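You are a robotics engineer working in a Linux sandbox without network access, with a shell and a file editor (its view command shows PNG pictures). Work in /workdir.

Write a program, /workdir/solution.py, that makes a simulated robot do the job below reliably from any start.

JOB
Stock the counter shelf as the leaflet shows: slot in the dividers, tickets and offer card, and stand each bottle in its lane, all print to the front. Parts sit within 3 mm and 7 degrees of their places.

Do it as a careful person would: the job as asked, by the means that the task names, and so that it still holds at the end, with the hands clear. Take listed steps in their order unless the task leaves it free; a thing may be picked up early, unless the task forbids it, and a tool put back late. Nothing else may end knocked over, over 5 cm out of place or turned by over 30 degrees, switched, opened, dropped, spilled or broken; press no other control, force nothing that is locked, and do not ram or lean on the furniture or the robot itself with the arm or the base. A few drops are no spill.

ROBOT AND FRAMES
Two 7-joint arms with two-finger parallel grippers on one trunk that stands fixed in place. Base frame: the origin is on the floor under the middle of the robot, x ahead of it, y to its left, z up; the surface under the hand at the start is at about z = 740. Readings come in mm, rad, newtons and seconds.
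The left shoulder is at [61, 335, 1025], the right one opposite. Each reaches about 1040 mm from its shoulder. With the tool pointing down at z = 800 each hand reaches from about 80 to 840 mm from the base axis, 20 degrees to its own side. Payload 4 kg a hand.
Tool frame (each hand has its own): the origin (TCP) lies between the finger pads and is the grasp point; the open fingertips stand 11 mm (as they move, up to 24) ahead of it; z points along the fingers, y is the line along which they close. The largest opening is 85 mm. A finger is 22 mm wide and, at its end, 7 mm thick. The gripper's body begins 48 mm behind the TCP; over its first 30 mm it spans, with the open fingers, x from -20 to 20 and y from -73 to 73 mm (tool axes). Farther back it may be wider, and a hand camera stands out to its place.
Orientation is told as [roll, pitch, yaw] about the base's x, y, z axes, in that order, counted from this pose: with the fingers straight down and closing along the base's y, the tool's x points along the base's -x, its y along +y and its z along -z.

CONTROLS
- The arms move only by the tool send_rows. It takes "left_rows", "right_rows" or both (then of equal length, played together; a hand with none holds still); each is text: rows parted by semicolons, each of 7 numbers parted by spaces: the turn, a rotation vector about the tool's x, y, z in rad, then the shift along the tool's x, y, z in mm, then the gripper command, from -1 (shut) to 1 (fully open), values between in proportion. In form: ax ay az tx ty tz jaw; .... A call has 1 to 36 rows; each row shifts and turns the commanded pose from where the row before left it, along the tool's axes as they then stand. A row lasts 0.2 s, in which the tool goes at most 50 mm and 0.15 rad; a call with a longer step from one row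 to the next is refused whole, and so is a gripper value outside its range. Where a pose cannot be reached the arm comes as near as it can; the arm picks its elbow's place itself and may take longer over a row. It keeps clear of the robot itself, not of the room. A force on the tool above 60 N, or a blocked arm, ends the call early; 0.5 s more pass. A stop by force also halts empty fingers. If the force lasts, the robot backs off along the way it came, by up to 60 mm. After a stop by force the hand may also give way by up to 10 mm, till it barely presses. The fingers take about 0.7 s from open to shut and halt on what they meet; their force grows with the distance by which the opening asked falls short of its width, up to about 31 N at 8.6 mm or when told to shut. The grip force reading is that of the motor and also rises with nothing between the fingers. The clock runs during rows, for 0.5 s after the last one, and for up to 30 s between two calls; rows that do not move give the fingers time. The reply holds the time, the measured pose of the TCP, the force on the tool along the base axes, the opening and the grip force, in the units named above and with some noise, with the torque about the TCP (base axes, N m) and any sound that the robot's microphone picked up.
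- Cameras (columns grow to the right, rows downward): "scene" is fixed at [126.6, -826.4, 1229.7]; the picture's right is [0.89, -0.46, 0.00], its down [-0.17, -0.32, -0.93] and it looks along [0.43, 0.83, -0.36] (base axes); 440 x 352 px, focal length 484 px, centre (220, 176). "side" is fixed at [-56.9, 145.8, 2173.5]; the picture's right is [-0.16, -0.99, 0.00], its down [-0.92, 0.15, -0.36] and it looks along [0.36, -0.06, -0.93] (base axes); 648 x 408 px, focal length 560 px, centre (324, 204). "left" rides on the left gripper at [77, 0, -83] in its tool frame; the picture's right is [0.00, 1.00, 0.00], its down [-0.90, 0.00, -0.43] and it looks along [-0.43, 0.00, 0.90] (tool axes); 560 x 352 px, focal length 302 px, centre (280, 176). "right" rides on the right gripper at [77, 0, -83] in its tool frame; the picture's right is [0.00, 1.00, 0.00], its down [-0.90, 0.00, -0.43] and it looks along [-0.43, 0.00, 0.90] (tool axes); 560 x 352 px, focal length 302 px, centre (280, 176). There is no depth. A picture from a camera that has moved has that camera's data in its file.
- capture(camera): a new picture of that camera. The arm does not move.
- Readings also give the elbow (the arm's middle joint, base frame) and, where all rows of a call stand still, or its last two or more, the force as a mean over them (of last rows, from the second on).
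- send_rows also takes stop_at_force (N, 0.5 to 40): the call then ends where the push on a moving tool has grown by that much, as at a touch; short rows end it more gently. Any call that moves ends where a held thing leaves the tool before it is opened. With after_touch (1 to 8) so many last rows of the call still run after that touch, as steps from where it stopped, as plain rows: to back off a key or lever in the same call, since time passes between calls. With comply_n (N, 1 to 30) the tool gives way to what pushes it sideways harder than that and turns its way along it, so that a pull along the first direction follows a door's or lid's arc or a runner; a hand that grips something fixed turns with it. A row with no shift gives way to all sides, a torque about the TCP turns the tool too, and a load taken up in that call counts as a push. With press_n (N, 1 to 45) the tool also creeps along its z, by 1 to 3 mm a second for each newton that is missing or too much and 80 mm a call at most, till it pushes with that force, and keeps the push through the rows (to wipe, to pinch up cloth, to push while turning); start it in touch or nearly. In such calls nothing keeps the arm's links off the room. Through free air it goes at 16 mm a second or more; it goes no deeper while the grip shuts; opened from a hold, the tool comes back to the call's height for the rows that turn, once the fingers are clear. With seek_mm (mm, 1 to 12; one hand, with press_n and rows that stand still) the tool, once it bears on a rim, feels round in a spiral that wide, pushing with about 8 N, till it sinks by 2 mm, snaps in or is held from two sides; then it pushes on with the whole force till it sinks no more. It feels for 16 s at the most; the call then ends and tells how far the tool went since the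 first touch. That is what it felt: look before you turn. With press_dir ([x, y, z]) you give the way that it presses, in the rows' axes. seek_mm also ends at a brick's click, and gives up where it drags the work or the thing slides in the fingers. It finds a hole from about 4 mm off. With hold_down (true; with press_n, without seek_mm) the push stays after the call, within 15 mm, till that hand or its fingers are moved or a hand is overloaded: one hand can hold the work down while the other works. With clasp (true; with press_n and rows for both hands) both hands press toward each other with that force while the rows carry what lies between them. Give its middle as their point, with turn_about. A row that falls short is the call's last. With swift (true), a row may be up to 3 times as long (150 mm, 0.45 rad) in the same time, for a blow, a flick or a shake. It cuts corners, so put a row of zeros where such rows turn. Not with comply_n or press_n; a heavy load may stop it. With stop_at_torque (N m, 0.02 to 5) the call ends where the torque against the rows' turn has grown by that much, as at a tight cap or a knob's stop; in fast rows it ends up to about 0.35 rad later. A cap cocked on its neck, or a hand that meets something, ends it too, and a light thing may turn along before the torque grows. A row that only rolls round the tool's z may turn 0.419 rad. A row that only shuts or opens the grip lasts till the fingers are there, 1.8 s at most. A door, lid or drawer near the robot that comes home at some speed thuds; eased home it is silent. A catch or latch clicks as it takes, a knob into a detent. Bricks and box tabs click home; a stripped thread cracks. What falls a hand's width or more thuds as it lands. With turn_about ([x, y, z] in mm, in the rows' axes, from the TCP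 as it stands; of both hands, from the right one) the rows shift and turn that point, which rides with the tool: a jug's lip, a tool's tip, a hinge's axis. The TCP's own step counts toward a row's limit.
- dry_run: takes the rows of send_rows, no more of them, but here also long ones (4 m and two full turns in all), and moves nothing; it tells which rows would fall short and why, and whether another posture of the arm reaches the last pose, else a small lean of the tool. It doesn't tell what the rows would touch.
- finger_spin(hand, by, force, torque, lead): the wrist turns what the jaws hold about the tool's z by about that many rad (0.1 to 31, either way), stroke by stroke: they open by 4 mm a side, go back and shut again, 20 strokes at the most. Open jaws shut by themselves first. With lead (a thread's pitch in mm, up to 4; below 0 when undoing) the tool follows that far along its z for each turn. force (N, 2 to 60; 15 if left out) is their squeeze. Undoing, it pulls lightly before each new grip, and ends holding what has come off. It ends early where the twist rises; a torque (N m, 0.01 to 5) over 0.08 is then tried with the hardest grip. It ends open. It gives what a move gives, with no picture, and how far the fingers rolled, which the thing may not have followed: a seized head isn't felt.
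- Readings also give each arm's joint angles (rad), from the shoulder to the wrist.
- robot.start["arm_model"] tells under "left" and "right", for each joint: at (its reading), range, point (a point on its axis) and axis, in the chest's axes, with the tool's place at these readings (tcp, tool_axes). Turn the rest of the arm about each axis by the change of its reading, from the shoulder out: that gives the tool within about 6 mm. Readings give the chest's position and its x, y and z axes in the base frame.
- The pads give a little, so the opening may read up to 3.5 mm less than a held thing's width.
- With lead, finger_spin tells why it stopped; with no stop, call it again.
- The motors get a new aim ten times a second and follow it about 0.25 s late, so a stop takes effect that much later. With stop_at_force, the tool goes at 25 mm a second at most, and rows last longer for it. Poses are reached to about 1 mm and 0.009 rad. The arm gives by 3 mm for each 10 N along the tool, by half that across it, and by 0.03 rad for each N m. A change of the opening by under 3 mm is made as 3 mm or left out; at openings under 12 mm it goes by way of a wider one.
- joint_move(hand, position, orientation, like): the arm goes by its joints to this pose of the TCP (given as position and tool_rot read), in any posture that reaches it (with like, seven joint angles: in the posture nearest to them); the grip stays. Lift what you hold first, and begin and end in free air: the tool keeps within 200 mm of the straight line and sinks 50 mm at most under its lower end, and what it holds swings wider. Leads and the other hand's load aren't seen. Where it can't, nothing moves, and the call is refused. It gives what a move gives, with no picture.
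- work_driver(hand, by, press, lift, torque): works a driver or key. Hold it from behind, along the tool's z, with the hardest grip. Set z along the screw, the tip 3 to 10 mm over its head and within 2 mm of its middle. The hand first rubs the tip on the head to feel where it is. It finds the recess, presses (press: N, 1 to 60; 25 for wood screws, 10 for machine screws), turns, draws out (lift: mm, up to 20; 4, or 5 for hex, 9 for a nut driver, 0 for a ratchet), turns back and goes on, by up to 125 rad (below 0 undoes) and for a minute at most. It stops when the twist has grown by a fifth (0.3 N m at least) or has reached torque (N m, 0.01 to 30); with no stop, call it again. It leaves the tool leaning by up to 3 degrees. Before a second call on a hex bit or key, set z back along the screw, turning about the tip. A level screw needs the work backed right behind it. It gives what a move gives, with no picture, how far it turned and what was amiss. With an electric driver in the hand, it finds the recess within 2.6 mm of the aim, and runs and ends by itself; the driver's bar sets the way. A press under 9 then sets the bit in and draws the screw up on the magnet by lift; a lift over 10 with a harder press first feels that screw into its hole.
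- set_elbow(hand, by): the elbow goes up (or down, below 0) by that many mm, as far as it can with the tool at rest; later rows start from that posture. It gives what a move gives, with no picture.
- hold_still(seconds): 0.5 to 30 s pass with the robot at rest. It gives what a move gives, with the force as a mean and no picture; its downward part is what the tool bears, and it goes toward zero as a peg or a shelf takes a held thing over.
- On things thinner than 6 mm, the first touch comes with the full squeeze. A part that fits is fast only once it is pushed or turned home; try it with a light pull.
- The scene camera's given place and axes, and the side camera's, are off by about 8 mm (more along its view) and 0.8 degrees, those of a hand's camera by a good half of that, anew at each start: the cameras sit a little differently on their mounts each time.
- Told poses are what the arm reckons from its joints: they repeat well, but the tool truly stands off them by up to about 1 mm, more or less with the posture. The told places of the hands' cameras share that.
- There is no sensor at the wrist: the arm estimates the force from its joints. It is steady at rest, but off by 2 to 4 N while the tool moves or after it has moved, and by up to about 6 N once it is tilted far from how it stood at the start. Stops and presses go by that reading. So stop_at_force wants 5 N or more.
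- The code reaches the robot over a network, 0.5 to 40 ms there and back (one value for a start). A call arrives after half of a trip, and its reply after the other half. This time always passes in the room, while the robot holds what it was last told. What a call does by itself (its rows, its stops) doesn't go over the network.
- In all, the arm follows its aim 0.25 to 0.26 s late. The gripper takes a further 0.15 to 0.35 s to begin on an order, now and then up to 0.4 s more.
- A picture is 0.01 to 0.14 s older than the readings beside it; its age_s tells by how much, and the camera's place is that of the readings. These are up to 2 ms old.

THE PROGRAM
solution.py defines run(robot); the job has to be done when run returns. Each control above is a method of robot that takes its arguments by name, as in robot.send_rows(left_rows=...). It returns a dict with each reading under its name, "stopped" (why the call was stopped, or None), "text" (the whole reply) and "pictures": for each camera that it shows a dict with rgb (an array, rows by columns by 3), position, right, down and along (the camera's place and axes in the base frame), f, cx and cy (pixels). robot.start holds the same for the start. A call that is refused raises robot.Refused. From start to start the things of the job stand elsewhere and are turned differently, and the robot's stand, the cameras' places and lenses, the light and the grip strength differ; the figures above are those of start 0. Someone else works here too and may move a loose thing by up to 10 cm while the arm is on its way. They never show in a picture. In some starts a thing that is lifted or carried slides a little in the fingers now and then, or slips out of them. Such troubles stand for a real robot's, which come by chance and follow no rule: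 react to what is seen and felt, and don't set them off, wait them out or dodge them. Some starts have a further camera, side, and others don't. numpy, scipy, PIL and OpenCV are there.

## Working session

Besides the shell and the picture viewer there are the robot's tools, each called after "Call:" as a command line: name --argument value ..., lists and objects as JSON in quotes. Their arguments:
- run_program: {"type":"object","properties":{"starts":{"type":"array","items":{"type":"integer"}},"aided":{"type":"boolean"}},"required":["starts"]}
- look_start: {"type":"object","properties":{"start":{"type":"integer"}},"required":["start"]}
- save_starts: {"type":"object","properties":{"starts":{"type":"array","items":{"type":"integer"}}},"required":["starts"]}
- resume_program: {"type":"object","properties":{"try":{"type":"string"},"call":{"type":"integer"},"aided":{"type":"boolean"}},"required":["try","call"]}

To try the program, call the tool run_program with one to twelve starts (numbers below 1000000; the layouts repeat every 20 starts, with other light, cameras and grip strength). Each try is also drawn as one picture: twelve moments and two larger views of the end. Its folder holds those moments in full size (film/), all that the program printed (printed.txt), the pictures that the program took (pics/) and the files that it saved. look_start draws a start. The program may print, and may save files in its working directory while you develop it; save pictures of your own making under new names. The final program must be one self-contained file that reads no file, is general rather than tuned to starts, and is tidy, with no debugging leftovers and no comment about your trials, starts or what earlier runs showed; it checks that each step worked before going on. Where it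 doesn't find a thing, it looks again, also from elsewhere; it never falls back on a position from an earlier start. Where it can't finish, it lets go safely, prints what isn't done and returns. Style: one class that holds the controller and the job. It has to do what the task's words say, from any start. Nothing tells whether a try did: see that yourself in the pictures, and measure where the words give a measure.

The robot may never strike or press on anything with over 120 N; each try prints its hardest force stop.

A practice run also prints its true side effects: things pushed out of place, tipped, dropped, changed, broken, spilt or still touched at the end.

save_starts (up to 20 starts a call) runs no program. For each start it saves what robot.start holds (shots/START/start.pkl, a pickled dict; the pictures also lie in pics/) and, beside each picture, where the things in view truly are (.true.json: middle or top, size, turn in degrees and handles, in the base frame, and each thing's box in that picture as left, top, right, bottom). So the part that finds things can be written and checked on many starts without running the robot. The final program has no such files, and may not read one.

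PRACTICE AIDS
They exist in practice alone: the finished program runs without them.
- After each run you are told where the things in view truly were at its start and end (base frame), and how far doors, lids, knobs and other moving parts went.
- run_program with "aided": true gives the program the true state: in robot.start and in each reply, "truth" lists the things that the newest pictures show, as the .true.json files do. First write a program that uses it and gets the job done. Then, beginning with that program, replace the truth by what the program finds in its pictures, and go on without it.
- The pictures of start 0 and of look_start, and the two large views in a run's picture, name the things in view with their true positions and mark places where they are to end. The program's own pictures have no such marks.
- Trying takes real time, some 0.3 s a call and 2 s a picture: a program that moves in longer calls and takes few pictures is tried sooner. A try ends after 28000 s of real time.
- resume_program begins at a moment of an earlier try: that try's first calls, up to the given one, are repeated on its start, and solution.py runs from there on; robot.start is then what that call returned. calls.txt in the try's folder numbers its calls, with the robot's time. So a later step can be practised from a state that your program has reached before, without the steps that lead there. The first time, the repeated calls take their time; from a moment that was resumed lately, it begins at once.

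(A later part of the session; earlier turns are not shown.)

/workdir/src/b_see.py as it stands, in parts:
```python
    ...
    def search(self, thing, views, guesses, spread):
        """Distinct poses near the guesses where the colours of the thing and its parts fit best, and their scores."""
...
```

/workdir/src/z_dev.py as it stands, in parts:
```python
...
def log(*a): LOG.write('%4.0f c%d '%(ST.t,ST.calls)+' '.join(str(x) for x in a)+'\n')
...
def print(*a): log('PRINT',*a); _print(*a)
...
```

```bash
cd /workdir && for s in 23 29; do echo == $s; grep -vE "look#|search" runs/014_start$s/log.txt | sed -n '/PICK/,$p' | sed -E 's/  +/ /g; s/\[ /[/g; s/ \]/]/g' | cut -c1-120 | head -32; done
```

```text
== 23
 54 c34 PICK divider 1 None left 0.00 [340.6 87.4 793.9] y4.2 t0.1 grip [0. 0. 15.5] y90.0 t0.0
 96 c40 fit rack 773/855 b0.74 d [0.5 -1.1 0.2] [0. -0. 0.] 
 96 c40 fit divider 1 112/112 b1.00 d [-0. -0.1 -0.2] [-0. -0.1 -0.] Terr [0.1 -0.7 0.5] 0 tt0
 106 c48 held w 2.7 Terr [0. -0.5 0.6] -0 tt0
 113 c51 fit divider 1 61/64 b0.94 d [0.3 -0.1 -3.8] [-1. 0. 0.] Terr [-0.1 -0.5 2.] 0 tt0
 113 c51 fit shelf 955/1112 b0.80 d [-0.5 -0.7 1.] [0. -0.1 -0.] Terr [0.5 -0. 1.5] -0 tt0
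 120 c54 fit divider 1 63/63 b1.00 d [-0. 0. -2.7] [0.8 0. -0.] Terr [0. -0.5 -0.6] -0 tt1
 120 c54 fit shelf 432/568 b0.64 d [-0.1 -0.1 0.5] [0.1 -0.2 -0.] Terr [0.4 -0.2 1.] -0 tt0
 126 c57 stopped: stopped in row 18 (left hand): the force on the tool changed by as much as [2.7, 85.3] [[497.0, 64.5, 
 126 c57 release [0.4 102.4 51.8] y89.8 t0.1 F [0.1, 0.2, 0.8] Terr [0.2 -0.2 -1.] -0 tt0
 135 c62 fit shelf 583/745 b0.72 d [0.1 0.2 0.2] [0. -0.1 0.1] Terr [0.6 0.1 0.7] -0 tt0
 135 c62 fit divider 1 105/107 b0.88 d [0.1 -0.4 -0.2] [0.2 -0.4 0.] Terr [0.1 0.1 0.6] -0 tt0
 135 c62 INSPECT divider 1 True [0.1 -0.4 -0.2] [0.2 -0.4 0.] Terr [0.1 0.1 0.6] -0 tt0 real 274 cpu 77
 135 c62 PICK divider 3 None right 0.00 [348.5 -15.3 794.7] y4.2 t0.0 grip [0. 3.3 17.1] y-90.0 t11.2
 148 c68 fit rack 940/1071 b0.70 d [-0.7 1.7 -0.2] [0.1 0.1 -0.1] 
 148 c68 fit divider 3 116/116 b1.00 d [-0.1 0. -0.1] [0. 0. -0.] Terr [-0.2 1.3 0.2] 0 tt0
 156 c74 held w 2.7 Terr [-0.4 1. 0.4] 0 tt0
 163 c77 fit divider 3 37/80 b0.41 d [0.2 -0. -0.5] [0.5 0. -0.1] Terr [-0.4 0.7 -0.1] -0 tt0
 163 c77 fit shelf 627/704 b0.70 d [0.3 1.7 -0.2] [0. -0.1 -0.1] Terr [0.6 1.8 0.2] -0 tt0
 171 c80 fit divider 3 46/80 b0.13 d [0.2 0. -0.3] [-0. 0. -0.1] Terr [-0. 1.3 -0.2] 0 tt0
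 171 c80 fit divider 3 47/103 b0.35 d [0. 0. 0.7] [-0.1 -0. -0.] Terr [-1.8 1. -21.4] 0 tt0
 171 c80 fit divider 3 46/108 b0.07 d [0.4 0.3 -0.4] [0.4 -0. 0.] Terr [-5. 0.4 -23.1] -1 tt0
 171 c80 fit divider 3 38/87 b0.37 d [0.8 0.4 2.2] [1.1 -0.1 0.] Terr [-0.8 1.3 -7.4] 0 tt0
 171 c80 fit shelf 695/812 b0.75 d [-0.3 -0.1 0.1] [0. 0. -0.] Terr [0.4 1.6 0.5] -0 tt0
 174 c83 fit divider 3 24/98 b0.16 d [-0.2 -0. 0.4] [-0.2 0.1 -0.] Terr [0.1 1.7 -20.5] -0 tt6
 174 c83 PRINT Setback: the divider 3 is not seen in the hand
 176 c85 fit divider 3 33/103 b0.17 d [-0.3 -0. 0.4] [-0.1 0.1 0.] Terr [-0.5 0.9 -20.7] -0 tt6
 176 c85 fit divider 3 36/76 b0.38 d [-0.3 -0.3 -0.8] [1.1 0.1 -0.1] Terr [4.8 1.2 -12.1] -1 tt6
 176 c85 fit shelf 490/528 b0.76 d [0.3 0.2 -0.] [0. 0. -0.1] Terr [0.7 1.9 0.5] -0 tt0
 178 c87 fit divider 3 48/80 b0.50 d [-0.1 -0. 0.7] [-0.2 0. -0.] Terr [3.2 0.8 -11.9] -1 tt1
 178 c87 fit shelf 629/713 b0.66 d [0.2 -0.4 -0.3] [0. -0. 0.1] Terr [0.8 1.6 0.2] -0 tt0
 185 c90 fit divider 3 38/84 b0.20 d [0.6 0. -0.6] [0.2 -0.1 0.] Terr [3.2 1.5 -7.1] -0 tt1
== 29
 92 c40 PICK divider 1 None left 0.00 [494.7 174.1 793.9] y-5.4 t0.1 grip [0. 3.3 17.1] y90.0 t11.2
 105 c46 fit rack 772/958 b0.61 d [-0.5 -0.8 0.6] [0.1 0. 0.] 
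 105 c46 fit divider 1 96/96 b1.00 d [-0. -0. -0.1] [-0. 0. 0.] Terr [-0.9 0.4 0.8] -0 tt0
 114 c54 held w 2.7 Terr [0.1 0.4 0.7] -0 tt0
 121 c57 fit divider 1 47/47 b1.00 d [-0.2 -0. -0.5] [-0.7 -0. -0.] Terr [-0. 1. 0.6] -0 tt0
 121 c57 fit shelf 1033/1206 b0.62 d [-0.2 0.5 0.6] [0.2 -0. 0.] Terr [-0.3 1.5 0.7] 0 tt0
 129 c60 fit divider 1 48/48 b1.00 d [-0.1 -0. -1.6] [-0.6 0. -0.] Terr [-0.2 1. -0.8] 0 tt1
 129 c60 fit shelf 389/531 b0.42 d [0.1 -0.5 0.6] [0.2 0. -0.] Terr [-0.2 0.9 0.6] 0 tt0
 137 c65 stopped: stopped in row 18 (left hand): the force on the tool changed by as much as [2.7, 85.1] [[656.3, 119.8,
 137 c65 release [0.4 102.2 53.6] y89.8 t0.2 F [0.0, -0.1, 3.4] Terr [0.5 0.5 0.6] -0 tt0
 146 c70 fit shelf 753/892 b0.80 d [-1.2 -0.4 0.5] [0.1 -0. -0.] Terr [-1.4 0.7 0.5] 0 tt0
 146 c70 fit divider 1 96/96 b1.00 d [0. -0.6 0.1] [0.7 -0.3 0.] Terr [-0.7 0.5 0.9] 0 tt0
 146 c70 INSPECT divider 1 True [0. -0.6 0.1] [0.7 -0.3 0.] Terr [-0.7 0.5 0.9] 0 tt0 real 294 cpu 83
 146 c70 PICK divider 3 None left 0.00 [484.5 71.8 794.7] y-5.4 t0.1 grip [0. 3.3 17.1] y-90.0 t11.2
 156 c74 fit rack 1027/1170 b0.79 d [0.2 1.7 0.5] [0.2 0.2 0.1] 
 156 c74 fit divider 3 105/105 b1.00 d [-0. 0. -0.1] [0. -0.1 -0.] Terr [-0.1 2.6 0.5] -0 tt0
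 166 c82 held w 2.7 Terr [-0.2 2.9 0.7] -1 tt0
 180 c86 fit divider 3 49/61 b0.74 d [0.4 -0. -0.2] [-0.2 -0. -0.] Terr [-1.5 1.5 1.] 0 tt1
 180 c86 fit shelf 554/704 b0.64 d [-0.1 1.2 0.2] [0.1 0.1 0.] Terr [-1.2 2. 0.2] 0 tt0
 188 c89 fit divider 3 42/61 b0.18 d [0.6 -0. -1.3] [-0.7 0. -0.1] Terr [-1.6 1.7 -0.2] -0 tt0
 188 c89 fit divider 3 44/63 b0.12 d [1.1 -0.1 1.8] [0.3 -0. -0.] Terr [0.3 2. -12.8] 1 tt0
 188 c89 fit divider 3 41/75 b0.10 d [1. 0.1 1.] [0.7 0. 0.] Terr [-4.8 1.9 -14.5] -0 tt0
 188 c89 fit divider 3 42/76 b0.50 d [1.1 -0.3 2.9] [0.1 0. 0.] Terr [-4.2 2. -19.8] -0 tt0
 188 c89 fit divider 3 42/55 b0.08 d [1.6 -0. -2.1] [-0.5 0. 0.] Terr [0.9 1.6 1.6] -0 tt0
 188 c89 fit divider 3 61/108 b0.47 d [1.2 0.4 -2.8] [1.1 0.1 -0.2] Terr [-5. 3.2 -15.1] 2 tt0
 188 c89 fit shelf 807/937 b0.79 d [-0.1 -0.1 0.5] [0.1 0.1 -0.] Terr [-1.4 1.9 0.5] 0 tt0
 192 c92 fit divider 3 45/76 b0.16 d [-0.4 -0. 0.2] [-0.1 -0. 0.] Terr [-1.5 2.6 -16.2] 1 tt12
 192 c92 PRINT Setback: the divider 3 is not seen in the hand
 193 c94 fit divider 3 46/75 b0.16 d [-0.3 -0. 0.3] [-0.2 -0. 0.] Terr [-1.1 2.7 -15.8] 1 tt12
 193 c94 PRINT Setback: the divider 3 is not seen in the hand
 209 c98 fit divider 3 71/108 b0.11 d [-0.1 -0. 0.3] [0.2 -0. 0.] Terr [2. 3. -16.1] 2 tt11
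 209 c98 fit divider 3 44/69 b0.07 d [-0. -0.1 -0.1] [0.5 0. -0.] Terr [2.1 -0.9 6.7] 2 tt11
```

```bash
cd /workdir && grep -E "fit (divider|ticket)|PICK|PRINT|release|stopped" runs/014_start20/log.txt | sed -n '/PICK/,$p' | sed -E 's/  +/ /g; s/\[ /[/g; s/ \]/]/g' | cut -c1-120 | head -90
```

```text
 54 c34 PICK divider 3 None right 0.00 [388.1 54.1 793.8] y6.1 t0.0 grip [0. 0. 15.5] y-90.0 t0.0
 91 c38 fit divider 3 120/120 b1.00 d [-0.1 0.1 -0.] [0. 0.1 0.] Terr [0.5 1. 0.1] 0 tt0
 107 c49 fit divider 3 53/60 b0.85 d [0.2 0.1 -0.8] [0.8 -0. -0.] Terr [0.3 -0.3 -0.7] 0 tt0
 115 c52 fit divider 3 59/59 b1.00 d [0.4 0. -0.8] [0.3 0. -0.1] Terr [0.8 -0.8 -0.5] 0 tt0
 123 c57 stopped: stopped in row 16 (right hand): the force on the tool changed by as much as [85.1, 2.8] [[568.1, -75.6
 123 c57 release [-0. 102.4 54.] y90.0 t0.3 F [1.1, -1.1, 2.6] Terr [0. 0.3 0.5] 0 tt0
 131 c62 fit divider 3 103/105 b0.92 d [0.1 -0.3 -0.1] [0. -0.2 -0.] Terr [-0.5 0.8 0.3] 0 tt0
 131 c62 PICK divider 2 None right 0.00 [350.8 49.9 794.2] y6.1 t0.1 grip [0. 0. 15.5] y-90.0 t0.0
 135 c65 fit divider 2 106/106 b1.00 d [0. 0.1 -0.1] [0. -0.1 0.] Terr [-0.3 1.2 0.] 0 tt0
 152 c76 fit divider 2 57/57 b1.00 d [0.4 -0.1 -0.1] [-2.2 0. -0.] Terr [1.7 -0.1 -0.] 0 tt1
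 160 c79 fit divider 2 57/57 b1.00 d [0.1 -0. -0.4] [-0.2 -0. 0.] Terr [1.6 -1. -0.9] -0 tt2
 166 c84 stopped: stopped in row 10 (right hand): the force on the tool changed by as much as [85.1, 2.8] [[573.0, -7.7,
 169 c87 fit divider 2 59/59 b1.00 d [0. 0. -0.7] [0.7 0. 0.] Terr [1. 0. -0.8] -0 tt3
 177 c90 fit divider 2 59/59 b1.00 d [0.2 0. -0.9] [1.1 0. -0.] Terr [1.2 -0.6 -1.2] 0 tt3
 184 c95 stopped: stopped in row 12 (right hand): the force on the tool changed by as much as [85.1, 2.8] [[573.5, -7.4,
 187 c98 fit divider 2 51/59 b0.83 d [0.1 0. -0.4] [1.1 0. -0.] Terr [0.7 -0.5 -0.8] 0 tt3
 195 c101 fit divider 2 58/58 b1.00 d [0.4 0. -0.6] [0.6 0. -0.] Terr [0.7 -0.3 -1.2] -0 tt3
 201 c106 stopped: stopped in row 9 (right hand): the force on the tool changed by as much as [85.1, 2.8] [[572.4, -8.4,
 204 c109 fit divider 2 58/58 b1.00 d [0.1 0.1 -1.3] [1.5 0. 0.] Terr [1.5 -0.3 -1.4] 0 tt3
 212 c112 fit divider 2 59/59 b1.00 d [0. 0.1 -1.1] [1.6 0. 0.] Terr [1.1 -0.6 -1.7] 0 tt4
 219 c117 stopped: stopped in row 12 (right hand): the force on the tool changed by as much as [85.1, 2.8] [[573.1, -8.2
 222 c120 fit divider 2 59/59 b1.00 d [0.1 0. -1.] [1. 0.1 -0.] Terr [1. -0.8 -1.1] -0 tt4
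 230 c123 fit divider 2 59/59 b1.00 d [0.1 0. -1.] [1.3 0. 0.] Terr [1.3 -0.5 -0.9] 0 tt4
 236 c128 stopped: stopped in row 12 (right hand): the force on the tool changed by as much as [85.1, 2.8] [[573.0, -7.0
 239 c131 fit divider 2 59/59 b1.00 d [0.1 0. -1.] [1.4 0. -0.] Terr [0.8 -0.5 -0.7] 0 tt4
 247 c134 fit divider 2 58/58 b1.00 d [-0.3 0.1 -1.] [1.5 0. 0.] Terr [0.8 -0.1 -1.3] 0 tt4
 253 c138 stopped: stopped in row 11 (right hand): the force on the tool changed by as much as [85.1, 2.8] [[575.4, -7.9
 256 c141 fit divider 2 47/59 b0.74 d [0. 0. -0.5] [1.5 0.1 0.] Terr [0.7 -0.4 -0.8] 0 tt4
 264 c144 fit divider 2 59/59 b1.00 d [-0.3 0. -1.] [1.2 0. 0.] Terr [0.9 -0.5 -0.9] -0 tt4
 270 c149 stopped: stopped in row 8 (right hand): the force on the tool changed by as much as [85.1, 2.8] [[571.6, -8.2,
 270 c149 PRINT Setback: the divider 2 does not go into its place
 272 c152 fit divider 2 60/60 b1.00 d [-0. 0.1 -1.7] [2.9 0.1 0.] Terr [1.5 -0.2 -2.1] 0 tt5
 280 c155 fit divider 2 59/59 b1.00 d [0. -0. 0.2] [0.1 -0. -0.] Terr [1.4 -0.6 -2.3] 0 tt2
 288 c160 stopped: stopped in row 18 (right hand): the force on the tool changed by as much as [85.1, 2.8] [[574.8, -7.2
 288 c160 release [-0.7 33.5 53.9] y90.0 t0.2 F [4.2, 0.0, 0.6] Terr [1.5 -0.6 -1.7] 0 tt3
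 297 c165 fit divider 2 95/100 b0.92 d [0.1 -0. -0.] [0. -0.4 -0.1] Terr [0.6 0.3 0.5] -0 tt0
 297 c165 PICK divider 1 None left 0.00 [377.7 155.6 794.2] y6.1 t0.1 grip [0. 0. 15.5] y-90.0 t0.0
 314 c172 fit divider 1 102/108 b0.87 d [-0.1 0.1 -0.1] [0. 0.1 -0.1] Terr [0.4 0.7 -0.1] 0 tt0
 331 c183 fit divider 1 57/71 b0.79 d [-0.2 0. -1.1] [0.7 -0.1 0.] Terr [0.9 1.4 -0.7] -0 tt0
 338 c186 fit divider 1 71/71 b1.00 d [0.1 0. -1.] [0.8 -0.1 -0.1] Terr [1.3 1.4 -0.1] 0 tt0
 346 c191 stopped: stopped in row 16 (left hand): the force on the tool changed by as much as [2.8, 14.8] [[581.0, 60.9,
 346 c191 release [-1. -34.1 53.9] y90.3 t0.3 F [-2.0, 0.8, 2.9] Terr [1. 1.1 0.6] 0 tt0
 355 c196 fit divider 1 99/102 b0.83 d [-0.1 0.6 0.1] [0.6 0.2 -0.] Terr [0.6 1.2 0.9] 0 tt0
 355 c196 PICK divider 0 None left 0.00 [339.6 151.5 794.] y6.1 t0.1 grip [0. 0. 15.5] y90.0 t0.0
 359 c199 fit divider 0 103/109 b0.85 d [-0. -0. -0.1] [-0. 0.1 0.] Terr [-0.5 0.4 0.8] 0 tt0
 376 c210 fit divider 0 41/70 b0.21 d [-0.1 -0. -0.7] [-0.1 0.1 0.] Terr [0.1 0.7 -0.3] 0 tt0
 384 c213 fit divider 0 70/70 b1.00 d [-0. -0. -1.7] [-1.3 0.1 -0.] Terr [-0.6 0.9 -0.9] 0 tt0
 392 c218 stopped: stopped in row 17 (left hand): the force on the tool changed by as much as [2.8, 14.8] [[585.4, 128.8
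 392 c218 release [-0.2 -101.6 54.3] y90.1 t0.5 F [-2.3, 0.2, 1.6] Terr [0.3 0.5 0.5] 0 tt0
 400 c223 fit divider 0 89/90 b0.92 d [0. -0.1 -0.5] [0. 0.2 0.] Terr [0.3 0.7 -0.3] 0 tt0
 400 c223 PICK ticket 3 blue right 0.00 [408.3 -128.1 778.3] y6.2 t0.1 grip [0. 3.3 17.1] y90.0 t11.2
 415 c229 fit ticket 3 106/107 b0.91 d [-0. 0. 0.1] [0. 0.1 -0.1] Terr [-0.8 -0.4 0.5] 0 tt0
 435 c241 fit ticket 3 33/40 b0.27 d [-0.4 0. 0.5] [-0.1 -0. -0.] Terr [0.2 0.7 2.2] -0 tt0
 443 c244 fit ticket 3 40/44 b0.60 d [-0.4 0. -0.4] [-0.4 -0. -0.] Terr [0.8 0.4 0.6] -0 tt0
 450 c249 stopped: stopped in row 10 (right hand): the force on the tool changed by as much as [14.8, 2.0] [[630.8, -118
 450 c249 release [-66.1 136.5 38.9] y-0.0 t0.2 F [0.4, 1.8, 3.6] Terr [0. 0.3 1.5] 0 tt1
 458 c254 fit ticket 3 54/54 b1.00 d [0.1 0.3 -1.7] [0.6 0.2 0.] Terr [-0.7 0.3 -2.] 0 tt0
 458 c254 PICK ticket 0 green right 0.00 [360.6 -52.9 778.3] y6.2 t0.2 grip [0. 3.3 17.1] y-90.0 t11.2
 463 c257 fit ticket 0 94/146 b0.64 d [0.1 0. -0.] [-0. -0. -0.] Terr [0.9 0.2 -0.1] 0 tt0
 484 c269 fit ticket 0 31/56 b0.57 d [1.1 -0. -0.6] [-0. -0. -0.1] Terr [-1.2 -0.1 -1.] 0 tt0
 492 c272 fit ticket 0 47/57 b0.11 d [0.3 -0. -0.] [-0.3 0. -0.] Terr [-0.1 0.6 0.2] 0 tt0
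 492 c272 fit ticket 0 69/89 b0.05 d [-0.4 -0. -1.7] [0. 0.1 0.] Terr [-0. 2.8 -15.3] -0 tt0
 492 c272 fit ticket 0 66/76 b0.02 d [-0.3 -0.3 -0.1] [-0.3 0.1 0.] Terr [0.3 0.2 -18.6] -1 tt0
 492 c272 fit ticket 0 78/94 b0.03 d [-0.2 -0.7 0.2] [-0.4 0. 0.] Terr [-0.1 -2. -12.3] -0 tt0
 492 c272 fit ticket 0 46/48 b0.05 d [-0.3 -0.7 0.4] [-0.6 -0. 0.] Terr [0. 3.4 11.7] -1 tt0
 492 c272 fit ticket 0 19/22 b0.09 d [-0.4 -0.6 0.] [-0.6 0. 0.] Terr [-0.2 0.9 23.2] -0 tt0
 492 c272 PRINT Setback: the ticket 0 is not seen in the hand
 495 c275 fit ticket 0 35/55 b0.58 d [0.9 -0. -0.4] [-0.1 -0.1 -0.1] Terr [-1.2 0.5 -0.9] -0 tt0
 503 c278 fit ticket 0 50/58 b0.58 d [0.4 0. -0.4] [0.4 0. -0.] Terr [0.1 0.6 -0.3] -0 tt0
 511 c283 stopped: stopped in row 10 (right hand): the force on the tool changed by as much as [14.8, 2.0] [[635.7, -51.
 511 c283 release [-66.5 68.3 38.1] y-0.2 t0.3 F [-1.4, -0.1, 3.2] Terr [0.1 0.6 0.3] -0 tt0
 527 c289 fit ticket 0 50/50 b1.00 d [0.3 0.4 -4.] [0.4 0.4 0.] Terr [-0.4 1.1 -3.8] 0 tt0
 527 c289 PICK ticket 0 green right 0.00 [635.5 -46.8 774.2] y175.0 t0.6 grip [0. 6.5 17.8] y90.0 t22.5
 533 c292 fit ticket 0 62/106 b0.60 d [-0.3 0. 0.] [-0. -0.2 -0.] Terr [1.1 0.8 -3.4] 0 tt0
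 546 c303 fit ticket 0 15/33 b0.23 d [0.1 0. -0.] [0.2 -0. 0.] Terr [-0. 1. -4.3] 0 tt1
 546 c303 PRINT Setback: the ticket 0 is not seen in the hand
 547 c305 fit ticket 0 16/35 b0.25 d [0. 0.1 0.1] [-0.2 0. 0.] Terr [-0.1 1.1 -3.4] 0 tt1
 547 c305 PRINT Setback: the ticket 0 is not seen in the hand
 548 c307 fit ticket 0 15/33 b0.22 d [-0.1 0. -0.1] [0.2 -0. -0.] Terr [0.2 0.8 -4.3] 0 tt0
 548 c307 PRINT Setback: the ticket 0 is not seen in the hand
 549 c309 fit ticket 0 14/34 b0.22 d [-0.1 -0. -0.] [0.1 -0. -0.] Terr [0.5 0.4 -4.] 0 tt0
 549 c309 PRINT Setback: the ticket 0 is not seen in the hand
 549 c309 PRINT Stopped, as the ticket 0 cannot be put down. Not done: green ticket, yellow ticket, red ticket, red tick
 559 c310 stopped: stopped in row 36 (right hand): the force on the tool changed by as much as [14.8, 2.0] [[636.5, -53.
 559 c310 release [637. -47.1 774.] y175.1 t0.5 F [0.7, 1.3, 3.4] Terr [-0.1 0.8 -4.] 0 tt0
```

```bash
cd /workdir && ls runs; ls runs/007_start2; for s in 2 3 7; do echo == $s; head -c 1800 runs/007_start$s/printed.txt; done
```

```text
002_start1
003_start1
004_start11
005_start11
006_start11
007_start2
007_start3
007_start4
007_start5
007_start7
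007_start8
008_start11
009_start20
009_start21
009_start22
009_start23
009_start24
009_start25
009_start26
009_start27
009_start28
009_start29
010_start11
010_start20
010_start23
011_start11
011_start20
011_start23
012_start20
012_start21
012_start22
012_start23
012_start26
013_start20
013_start21
013_start24
014_start20
014_start23
014_start29
calls.txt
film
film.png
pics
printed.txt
shots.pkl
solution.py
== 2
right t 2.3 p [ 400.1 -448.9 1080. ] err [0.1 1.1 0. ] [ 0.11 -0.   -0.11] F [-0.3, 0.2, -0.2] w 85.1 [-1.325, 0.588, -1.646, 1.592, 0.585, 1.593, 2.817]
left t 5.4 p [384.3  58.6 899.5] err [ 0.3 -0.4 -0.5] [0.17 0.01 0.13] F [1.6, -0.3, -2.2] w 19.6 [0.44, 0.469, -0.36, 1.799, 0.206, 0.911, 0.642]
left t 7.2 p [383.7  59.1 849.8] err [-0.3  0.1 -0.2] [0.11 0.   0.02] F [0.5, 1.0, -2.0] w 19.6 [0.461, 0.55, -0.333, 1.866, 0.25, 0.768, 0.607]
left t 8.7 p [383.4  58.9 805.8] err [-0.6 -0.1 -0.2] [0.11 0.12 0.02] F [1.9, -0.6, -1.4] w 19.6 [0.49, 0.634, -0.297, 1.906, 0.291, 0.648, 0.571]
left t 10.0 p [384.4  58.5 805.5] err [ 0.4 -0.5 -0.5] [0.11 0.12 0.02] F [2.0, -0.8, -1.1] w 2.8 [0.489, 0.634, -0.297, 1.902, 0.291, 0.649, 0.571]
   REL [ -1.4   0.5 -29.5] -88.0 0 w 2.8 27.4 F [2.0, -0.8, -1.1] [0.07, 0.1, -0.1] None []
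STOP stopped in row 5 (left hand): the held thing left the tool; the commanded pose is now the measured one
left t 11.2 p [383.4  59.  886.7] err [ -0.6   0.  -13.3] [ 0.   0.  -0.1] F [0.3, 1.0, -2.1] w 0.0 [0.438, 0.489, -0.363, 1.822, 0.22, 0.871, 0.632]
   REL [  -0.4   -1.  -110.7] -88.0 0 w 0.0 26.1 F [0.3, 1.0, -2.1] [-0.11, -0.02, -0.1] stopped in row 5 (left hand): the held thing left the tool; the commanded pose is now the measured one []
left t 14.6 p [587.  128.8 900. ] err [-0.1 -0.1  0. ] [-0.1  -0.18  0.1 ] F [0.3, 0.6, -1.4] w 0.0 [0.014, 0.834, -0.71, 1.264, 0.538, 1.229, 2.321]
   REL [-169.    33.2 -124. ] -88.0 0 w 0.0 26.3 F [0.3, 0.6, -1.4] [-0.05, 0.02, -0.04] None []
left t 15.7 p [587.4 128.7 869.8] err [ 0.3 -0.2 -0.2] [-0.1  -0.18  0.1 ] F [0.8, -0.4, -1.7] w 0.0 [0.017, 0.867, -0.693, 1.304, 0.559, 1.162, 2.302]
   REL [-169.4   33.3  -93.8] -88.0 0 w 0.0 27.0 F [0.8, -0.4, -1.7] [-0.01, 0.08, 0.04] None []
left t 18.9 p [== 3
right t 1.9 p [ 400.1 -449.9 1079.8] err [ 0.1  0.1 -0.2] [0. 0. 0.] F [-0.1, -0.9, -0.4] w 85.1 [-1.321, 0.6, -1.66, 1.593, 0.597, 1.602, 2.808]
left t 5.0 p [310.4 -18.2 900. ] err [ 0.4 -0.2  0. ] [ 0.13 -0.16 -0.09] F [0.5, 2.3, 1.1] w 18.9 [0.983, 0.447, 0.049, 1.794, -0.023, 0.902, 0.578]
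left t 6.7 p [309.9 -18.2 849.6] err [-0.1 -0.2 -0.4] [ 0.01 -0.17 -0.21] F [0.3, 3.2, 1.2] w 18.9 [0.972, 0.529, 0.037, 1.855, -0.023, 0.756, 0.581]
left t 8.2 p [310.5 -18.3 805.5] err [ 0.5 -0.3 -0.5] [ 0.01 -0.11 -0.21] F [1.6, 2.3, 0.9] w 18.9 [0.965, 0.614, 0.028, 1.894, -0.023, 0.634, 0.581]
left t 9.5 p [310.4 -18.3 805.5] err [ 0.4 -0.3 -0.5] [ 0.01 -0.11 -0.21] F [1.4, 2.3, 1.0] w 2.9 [0.965, 0.614, 0.028, 1.894, -0.023, 0.634, 0.581]
   REL [ -0.4   1.3 -29.5] -86.0 0 w 2.9 31.4 F [1.4, 2.3, 1.0] [-0.31, 0.36, 0.12] None []
left t 11.0 p [309.9 -18.  900.4] err [-0.1  0.   0.4] [ 0.01 -0.17 -0.21] F [2.4, 0.2, -1.7] w 2.9 [0.96, 0.445, 0.019, 1.794, -0.007, 0.902, 0.565]
   REL [  0.1   1.  -29.4] -86.0 0 w 2.9 32.1 F [2.4, 0.2, -1.7] [-0.1, 0.58, -0.09] None []
left t 14.3 p [496.1  64.8 899.6] err [ 0.1  0.1 -0.4] [ 0.04 -0.17  0.18] F [1.5, 1.8, -0.5] w 2.9 [0.363, 0.63, -0.3, 1.496, 0.208, 1.044, 2.197]
   REL [  0.9   0.2 -29.6] -167.0 0 w 2.9 32.0 F [1.5, 1.8, -0.5] [-0.3, 0.13, -0.03] None []
left t 15.4 p [495.7  64.7 869.6] err [-0.3  0.  -0.4] [ 0.04 -0.17  0.18] F [1.9, 2.3, 0.6] w 2.9 [0.38, 0.667, -0.272, 1.536, 0.206, 0.965, 2.196]
   REL [  0.3   0.3 -29.6] -167.0 0 w 2.9 31.5 F [1.9, 2.3, 0.6] [-0.4, 0.26, 0.24] None []
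STOP stopped in row 3 (left hand): the held thing left the tool; the commanded pose is now the measured one
left t 16.8 p [496.   64.6 844.5] err [ 0.  -0.1 41.5] [ 0.04 -0.17  0.18] F [3.8, 2.8, -0.1] w 0.0 [0.384, 0.703, -0.265, 1.562,== 7
right t 2.5 p [ 400.8 -448.9 1079.6] err [ 0.8  1.1 -0.4] [ 0.11 -0.11 -0.11] F [-2.9, 3.1, 0.6] w 85.2 [-1.323, 0.59, -1.648, 1.593, 0.588, 1.593, 2.815]
left t 5.6 p [342.7  70.6 899.1] err [-0.3  0.6 -0.9] [0.11 0.12 0.02] F [-0.5, 0.6, -0.5] w 18.8 [0.506, 0.386, -0.307, 1.927, 0.152, 0.853, 0.642]
left t 7.3 p [342.3  70.4 849.8] err [-0.7  0.4 -0.2] [ 0.   0.  -0.1] F [-0.1, 0.6, -0.2] w 18.8 [0.532, 0.476, -0.281, 1.993, 0.199, 0.698, 0.6]
left t 8.8 p [342.4  70.1 805.6] err [-0.6  0.1 -0.4] [-0.    0.11 -0.1 ] F [1.8, -0.5, -0.8] w 18.8 [0.564, 0.571, -0.243, 2.035, 0.244, 0.564, 0.56]
left t 9.9 p [342.5  70.1 805.6] err [-0.5  0.1 -0.4] [ 0.   0.  -0.1] F [2.2, -0.5, -0.8] w 2.8 [0.564, 0.571, -0.243, 2.035, 0.244, 0.564, 0.56]
   REL [  0.5  -0.1 -29.6] -88.0 0 w 2.8 37.0 F [2.2, -0.5, -0.8] [0.22, 0.39, -0.14] None []
left t 11.4 p [342.8  70.7 899.9] err [-0.2  0.7 -0.1] [-0.    0.11  0.02] F [1.0, 1.3, -1.6] w 2.8 [0.494, 0.386, -0.321, 1.927, 0.157, 0.853, 0.639]
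   REL [  0.2   0.3 -29.9] -88.0 0 w 2.8 36.4 F [1.0, 1.3, -1.6] [-0.15, 0.25, -0.17] None []
left t 15.0 p [548.  156.8 899.5] err [ 0.   0.5 -0.5] [-0.23 -0.29 -0.  ] F [-0.6, 0.6, -0.2] w 2.8 [-0.035, 0.719, -0.654, 1.463, 0.463, 1.112, 2.436]
   REL [  0.    0.2 -29.5] -180.0 0 w 2.8 36.9 F [-0.6, 0.6, -0.2] [-0.26, 0.0, -0.15] None []
left t 16.1 p [548.  156.5 869.5] err [ 0.   0.2 -0.5] [-0.11 -0.11  0.11] F [-1.2, 1.3, -2.5] w 2.8 [-0.024, 0.759, -0.635, 1.496, 0.489, 1.047, 2.414]
   REL [  0.   -0.5 -29.5] -180.0 0 w 2.8 36.1 F [-1.2, 1.3, -2.5] [-0.29, -0.06, 0.0] None []
STOP stopped in row 7 (left hand): the force on the tool changed by as much as was asked; the commanded pose now lies on the row's line, as far along as the tool got
left t 19.6 p [548.  156.3 805.3] err [0.  0.  2.3
```

```bash
cd /workdir && for s in 2 3 4 5 7 8; do echo == $s; grep -E "REL|STOP.*left the|^(left|right) t" runs/007_start$s/printed.txt | python -c "
import sys,re
o=[];z=''
for l in sys.stdin:
    if l.startswith('STOP'): o.append('LOST')
    elif 'REL' in l:
        m=re.search(r'REL \[(.*?)\] (\S+) (\S+) w (\S+)',l)
        if m and float(m[4])>.5: o.append('z%s(%s t%s)'%(z,','.join('%.0f'%float(x) for x in m[1].split()),m[3]))
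    else: z=re.search(r'p \[(.*?)\]',l)[1].split()[2].split('.')[0]
print(' '.join(o)[:1500])"; done; grep -B6 -A3 "left the" runs/007_start3/printed.txt | cut -c1-150 | head -30
```

```text
== 2
z805(-1,0,-30 t0) LOST z805(-1,-1,-30 t0) z899(-1,-1,-30 t0) z899(-1,-0,-35 t0) z869(-2,0,-35 t0) z810(-2,-0,-35 t0) z805(-1,1,-30 t1) z899(-1,1,-30 t0) z900(-0,-0,-30 t0) z868(0,-1,-30 t0) z805(-0,0,-30 t0) z897(-0,-0,-78 t0) z1060(0,0,-78 t0) z1060(-0,0,-78 t0) z1059(0,-0,-78 t0) z1060(0,1,-78 t0) z915(-0,0,-78 t0) z897(0,0,-78 t0) z896(0,0,-78 t0) z1060(0,0,-78 t0) z1060(0,1,-78 t0) z1059(1,-0,-78 t0) z1059(-0,-0,-80 t0) z913(1,-0,-80 t0) z898(0,0,-80 t0) z896(1,-0,-78 t0) z1060(0,0,-78 t0) z1059(0,0,-78 t0) z1060(1,-1,-77 t0) z1059(1,0,-78 t0) z914(1,-1,-78 t0) z896(1,-0,-78 t0)
== 3
z805(-0,1,-30 t0) z900(0,1,-29 t0) z899(1,0,-30 t0) z869(0,0,-30 t0) LOST z805(-1,1,-29 t0) z899(-0,1,-28 t0) z899(1,1,-29 t0) z869(0,0,-29 t0) z805(1,0,-29 t0) z805(0,1,-30 t0) LOST z897(0,0,-78 t0) z1061(0,-0,-78 t0) z1060(1,0,-78 t0) z1060(1,0,-78 t0) z1060(1,-1,-78 t0) z914(0,-0,-78 t0) z897(0,-0,-78 t0) z897(0,1,-78 t0) z1060(-0,0,-78 t1) z1059(1,-1,-79 t0) z1059(0,0,-79 t0) z1060(1,0,-79 t0) z914(0,-0,-79 t0) z897(1,-0,-79 t0) z896(0,-0,-78 t0) z1060(0,-0,-78 t0) z1059(0,0,-78 t0) z1059(0,-1,-80 t0) z1060(0,-0,-83 t0) z914(0,-1,-83 t0) z902(1,-1,-84 t0)
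== 4
z805(0,-1,-30 t0) z900(0,-0,-30 t0) z899(-1,0,-30 t0) z869(-1,-0,-30 t0) z805(-1,-0,-30 t0) z805(0,-0,-29 t0) z899(0,-0,-30 t0) z899(0,0,-30 t0) z869(-0,-0,-29 t0) z805(0,0,-29 t0) z805(0,-0,-30 t0) z899(0,1,-30 t0) z898(-0,-0,-30 t0) z869(0,-0,-29 t0) z805(0,0,-29 t0) z896(2,1,-77 t0) z1059(2,0,-77 t0) z1058(1,1,-78 t0) z1059(1,0,-77 t0) z1058(1,1,-77 t0) z913(1,1,-77 t0) z896(1,1,-77 t0) z897(0,0,-78 t0) z1060(-0,0,-78 t0) z1058(-1,-0,-79 t1) z1060(-0,-0,-79 t1) z1059(-1,0,-78 t1) z914(-0,0,-78 t1) z897(-0,-0,-79 t1) z896(0,0,-77 t0) z1059(1,-0,-77 t0) z1058(0,-0,-78 t0) z1060(1,-1,-77 t0) z1059(1,0,-77 t0) z914(1,0,-77 t0) z896(1,0,-78 t0)
== 5
z806(0,0,-31 t0) z900(0,-0,-30 t0) z900(-0,-0,-32 t0) z869(-0,-0,-31 t0) z806(-0,-0,-31 t0) z806(-0,-0,-30 t0) z900(0,-1,-30 t0) z899(-0,1,-30 t0) z869(-0,-0,-30 t0) z805(-0,1,-30 t0) z806(0,-0,-30 t0) z900(-0,0,-31 t0) z899(0,0,-30 t0) z869(0,0,-30 t0) z805(1,0,-30 t0) z884(76,50,-65 t0) LOST z950(77,47,-131 t0)
== 7
z805(0,-0,-30 t0) z899(0,0,-30 t0) z899(0,0,-30 t0) z869(0,-0,-30 t0) z805(0,-0,-29 t0) z805(0,-0,-30 t0) z900(-0,-0,-30 t0) z900(0,0,-35 t0) z870(-1,-0,-35 t0) z810(-1,-0,-35 t0) z805(-0,-0,-30 t0) z900(-0,-0,-30 t0) z899(-0,-0,-29 t0) z870(0,-0,-30 t0) z805(-0,0,-30 t0) z898(-0,-0,-79 t0) z1061(-0,-0,-79 t0) z1060(-0,0,-79 t0) z1061(-0,-0,-79 t0) z1060(-1,0,-78 t0) z915(-1,-0,-79 t0) z897(-0,0,-79 t0) z896(-0,0,-78 t0) z1060(0,-0,-77 t0) z1059(0,-0,-78 t0) z1059(-0,0,-77 t0) z1059(0,1,-78 t0) z914(0,1,-78 t0) z896(0,1,-77 t0) z897(-0,-0,-78 t0) z1060(-1,-0,-78 t0) z1060(-0,0,-79 t0) z1060(-1,1,-80 t0) z1061(-0,1,-79 t0) z915(-0,-0,-81 t0) z900(-1,0,-81 t0)
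== 8
z806(-0,0,-30 t0) z901(-0,-1,-30 t0) z900(-1,0,-30 t0) z870(-1,0,-30 t0) z806(-1,1,-30 t0) z805(-0,0,-30 t0) z900(-0,0,-30 t0) z899(-1,1,-30 t0) z869(-2,1,-30 t0) z805(-1,0,-29 t0) z805(-1,-0,-29 t0) z899(-1,-1,-30 t0) z899(-1,1,-34 t1) z869(-1,1,-34 t1) z810(-1,1,-34 t0) z896(0,1,-77 t0) z1059(-1,0,-78 t0) z1059(-0,0,-77 t0) z1059(-1,1,-77 t0) z1059(-0,1,-77 t0) z919(-2,0,-77 t1) z919(-2,0,-76 t1)
left t 11.0 p [309.9 -18.  900.4] err [-0.1  0.   0.4] [ 0.01 -0.17 -0.21] F [2.4, 0.2, -1.7] w 2.9 [0.96, 0.445, 0.019, 1.794, -0.007, 0.902, 0.565]
   REL [  0.1   1.  -29.4] -86.0 0 w 2.9 32.1 F [2.4, 0.2, -1.7] [-0.1, 0.58, -0.09] None []
left t 14.3 p [496.1  64.8 899.6] err [ 0.1  0.1 -0.4] [ 0.04 -0.17  0.18] F [1.5, 1.8, -0.5] w 2.9 [0.363, 0.63, -0.3, 1.496, 0.208, 1.044, 2.197]
   REL [  0.9   0.2 -29.6] -167.0 0 w 2.9 32.0 F [1.5, 1.8, -0.5] [-0.3, 0.13, -0.03] None []
left t 15.4 p [495.7  64.7 869.6] err [-0.3  0.  -0.4] [ 0.04 -0.17  0.18] F [1.9, 2.3, 0.6] w 2.9 [0.38, 0.667, -0.272, 1.536, 0.206, 0.965, 2.196]
   REL [  0.3   0.3 -29.6] -167.0 0 w 2.9 31.5 F [1.9, 2.3, 0.6] [-0.4, 0.26, 0.24] None []
STOP stopped in row 3 (left hand): the held thing left the tool; the commanded pose is now the measured one
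left t 16.8 p [496.   64.6 844.5] err [ 0.  -0.1 41.5] [ 0.04 -0.17  0.18] F [3.8, 2.8, -0.1] w 0.0 [0.384, 0.703, -0.265, 1.562, 0.222, 0.904, 2.183]
   REL [  0.    0.4 -68.5] -167.0 0 w 0.0 29.7 F [3.8, 2.8, -0.1] [-0.44, 0.59, 0.28] stopped in row 3 (left hand): the held thing left the tool; the 
left t 18.3 p [496.   64.7 844.5] err [0.  0.1 0. ] [ 0.04 -0.17  0.18] F [3.8, 2.9, -0.1] w 16.8 [0.384, 0.703, -0.265, 1.562, 0.222, 0.904, 2.183]
left t 19.2 p [495.8  64.9 900. ] err [-0.2  0.2  0. ] [ 0.04 -0.17  0.29] F [2.3, 3.7, -0.4] w 16.8 [0.367, 0.628, -0.295, 1.497, 0.202, 1.042, 2.201
   PLACED {'name': 'shelf divider', 'centre': [496.0, 65.0, 776.0], 'size': [84.0, 3.0, 56.0], 'yaw': -167.0, 'tilt': 0, 'foot_top_z': [748.0, 804.0]}
--
   PLACED {'name': 'shelf divider', 'centre': [512.0, -2.0, 776.0], 'size': [84.0, 3.0, 56.0], 'yaw': -167.0, 'tilt': 0, 'foot_top_z': [748.0, 804.0]}
left t 41.9 p [347.5 -15.6 898.9] err [-0.5 -0.6 -1.1] [ 0.01 -0.11  0.19] F [3.4, 1.2, 0.2] w 20.0 [0.894, 0.487, 0.028, 1.724, -0.014, 0.927, 0.637]
left t 44.4 p [347.6 -15.8 848.4] err [-0.4 -0.8 -1.6] [ 0.   -0.06  0.14] F [2.7, 3.4, 0.6] w 20.0 [0.887, 0.567, 0.019, 1.785, -0.012, 0.789, 0.635]
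left t 45.9 p [348.1 -15.7 805.6] err [ 0.1 -0.7 -0.4] [ 0.   -0.06  0.14] F [4.4, 1.9, 1.7] w 20.0 [0.899, 0.646, 0.037, 1.822, -0.033, 0.674, 0.656]
left t 47.2 p [348.  -15.7 805.7] err [ 0.  -0.7 -0.3] [ 0.   -0.06  0.14] F [4.5, 1.8, 2.0] w 2.9 [0.899, 0.646, 0.037, 1.822, -0.033, 0.674, 0.656]
   REL [  0.    0.7 -29.7] -86.0 0 w 2.9 31.1 F [4.5, 1.8, 2.0] [-0.21, 0.81, 0.03] None []
STOP stopped in row 5 (left hand): the held thing left the tool; the commanded pose is now the measured one
left t 48.4 p [348.3 -15.7 879.4] err [  0.3  -0.7 -20.6] [-0.1  -0.18  0.14] F [2.3, 1.1, 2.2] w 0.0 [0.895, 0.515, 0.031, 1.752, -0.019, 0.871, 0.64
   REL [  -0.3    0.7 -103.4] -86.0 0 w 0.0 29.8 F [2.3, 1.1, 2.2] [-0.08, 0.4, 0.04] stopped in row 5 (left hand): the held thing left the tool; the 
left t 51.7 p [526.7 -67.4 900.5] err [0.  0.8 0.5] [0.11 0.03 0.12] F [4.3, 1.0, 0.4] w 0.0 [0.564, 0.869, -0.328, 1.028, 0.26, 1.283, 2.058]
   REL [ -14.7   65.4 -124.5] -167.0 0 w 0.0 29.7 F [4.3, 1.0, 0.4] [-0.25, 0.75, 0.04] None []
left t 52.8 p [526.5 -68.  870.3] err [-0.2  0.2  0.3] [ 0.03 -0.11  0.24] F [1.5, 0.5, -0.7] w 0.0 [0.56, 0.895, -0.325, 1.075, 0.271, 1.21, 2.046]
```

```bash
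cd /workdir && cat > st.py <<'E'
import re,sys,glob,numpy as np
R={}
for f in [f for a in sys.argv[1:] for f in glob.glob(f'runs/{a}*/log.txt')]:
    for l in open(f):
        m=re.search(r'c(\d+) +fit (shelf|rack|\w+ bottle|\w+) ?\d* (\d+)/(\d+) b([\d.]+)',l)
        if m and int(m[1])>45: R.setdefault(m[2].split()[-1],[]).append((float(m[5]),int(m[3])/max(int(m[4]),1),int(m[4]),f[5:16],m[1]))
for k,v in R.items():
    v.sort(); print(k,len(v),'b pct',np.percentile([x[0] for x in v],[1,5,25,50]).round(2),'ratio',np.percentile([x[1] for x in v],[1,5,25,50]).round(2),['%.2f %.2f %d %s c%s'%x for x in v[:4]])
E
python st.py 014; grep -E "fit (shelf|rack)|calib" runs/014_start29/log.txt | head -24 | sed -E 's/  +/ /g; s/\[ /[/g; s/ \]/]/g' | cut -c1-130
```

```text
divider 126 b pct [0.05 0.06 0.11 0.31] ratio [0.33 0.39 0.54 0.64] ['0.03 0.43 96 014_start29 c134', '0.05 0.36 160 014_start29 c134', '0.05 0.60 88 014_start23 c110', '0.06 0.52 44 014_start23 c115']
shelf 49 b pct [0.44 0.5  0.65 0.73] ratio [0.75 0.78 0.84 0.88] ['0.42 0.73 531 014_start29 c60', '0.46 0.79 922 014_start20 c278', '0.48 0.86 562 014_start20 c244', '0.52 0.87 1283 014_start20 c275']
rack 18 b pct [0.49 0.5  0.62 0.7 ] ratio [0.67 0.72 0.77 0.83] ['0.49 0.82 1262 014_start20 c65', '0.50 0.66 620 014_start20 c199', '0.59 0.73 832 014_start29 c101', '0.59 0.74 814 014_start29 c107']
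ticket 20 b pct [0.02 0.03 0.1  0.26] ratio [0.42 0.45 0.58 0.82] ['0.02 0.87 76 014_start20 c272', '0.03 0.83 94 014_start20 c272', '0.05 0.78 89 014_start20 c272', '0.05 0.96 48 014_start20 c272']
 54 c34 fit shelf 3870/4501 b0.59 d [-0.2 3.1 -0.1] [0. 0. -1.] [647.3 18.9 738.7] y-6.9 t0.2 Terr [0.4 1.6 -1.3] 0 tt0
 54 c34 fit shelf 3877/4502 b0.63 d [3.4 -12.1 -4.3] [0.2 0.1 0.4] [647.3 19.4 739.3] y-6.8 t0.1 Terr [0.4 2.3 -0.7] 0 tt0
 54 c34 fit rack 5512/7869 b0.51 d [-0.4 1.2 0.7] [-0.1 0.2 -2.5] [481.8 35.8 737.5] y-5.7 t0.2 
 54 c34 fit rack 5514/7858 b0.50 d [-0.3 17.2 -2.5] [0.3 0.1 -2.2] [481.8 35.8 738.2] y-5.7 t0.1 
 54 c34 fit rack 3804/7767 b0.10 d [-5.3 -0.8 -0.4] [0.1 0.2 -4.1] [483.9 57.4 742.7] y-5.5 t0.1 
 54 c34 fit rack 5484/7845 b0.51 d [13.1 16.8 -2.2] [0. 0. 8.6] [481.8 35.8 738.2] y-5.7 t0.1 
 54 c34 fit rack 3407/7877 b0.08 d [-4.4 3.7 0.8] [0.4 -0.1 -2.2] [478.5 -0.6 740.] y-5.1 t0.1 
 54 c34 fit rack 2999/7872 b0.09 d [-3. -3.4 0.8] [-0.1 0.1 -2.9] [476.3 -16.6 737.4] y-6.1 t0.2 
 54 c34 fit rack 3587/7890 b0.09 d [-1.5 4.1 1.5] [-0.1 0.1 -2.3] [479.1 6.8 738.2] y-5.5 t0.2 
 54 c34 fit rack 4857/7863 b0.24 d [-0.5 14.4 0.1] [-0.1 0.2 -2.8] [481.6 32.9 736.9] y-6.0 t0.1 
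 54 c34 fit rack 5517/7857 b0.51 d [-0.4 -14.7 0.6] [-0.1 0.2 -2.5] [481.8 35.8 737.5] y-5.7 t0.2 
 54 c34 fit rack 3738/7710 b0.11 d [0.8 -5.6 0.3] [-0.1 0.1 -2.7] [484.4 60.8 737.2] y-5.9 t0.2 
 54 c34 fit rack 3053/7523 b0.12 d [1.9 7.9 1.6] [-0. 0.1 -2.4] [487.1 90.2 738.7] y-5.6 t0.2 
 54 c34 calib [88. 81. 78. 79. 73. 76. 72. 79. 83. 76.] [(array([-0.6, 1.2, -7.2]), array([1.8, 1.1, -1.2])), (array([-4.7, 2.5, -
 105 c46 fit rack 772/958 b0.61 d [-0.5 -0.8 0.6] [0.1 0. 0.] 
 121 c57 fit shelf 1033/1206 b0.62 d [-0.2 0.5 0.6] [0.2 -0. 0.] Terr [-0.3 1.5 0.7] 0 tt0
 129 c60 fit shelf 389/531 b0.42 d [0.1 -0.5 0.6] [0.2 0. -0.] Terr [-0.2 0.9 0.6] 0 tt0
 146 c70 fit shelf 753/892 b0.80 d [-1.2 -0.4 0.5] [0.1 -0. -0.] Terr [-1.4 0.7 0.5] 0 tt0
 156 c74 fit rack 1027/1170 b0.79 d [0.2 1.7 0.5] [0.2 0.2 0.1] 
 180 c86 fit shelf 554/704 b0.64 d [-0.1 1.2 0.2] [0.1 0.1 0.] Terr [-1.2 2. 0.2] 0 tt0
 188 c89 fit shelf 807/937 b0.79 d [-0.1 -0.1 0.5] [0.1 0.1 -0.] Terr [-1.4 1.9 0.5] 0 tt0
 209 c98 fit rack 621/810 b0.65 d [0.1 0.5 -0.5] [0.1 -0. -0.] 
 211 c101 fit rack 604/832 b0.59 d [-0.2 -0.3 -0.6] [0. 0. 0.] 
 222 c107 fit rack 599/814 b0.59 d [0.1 0. -0.5] [0. 0. -0.] 
```

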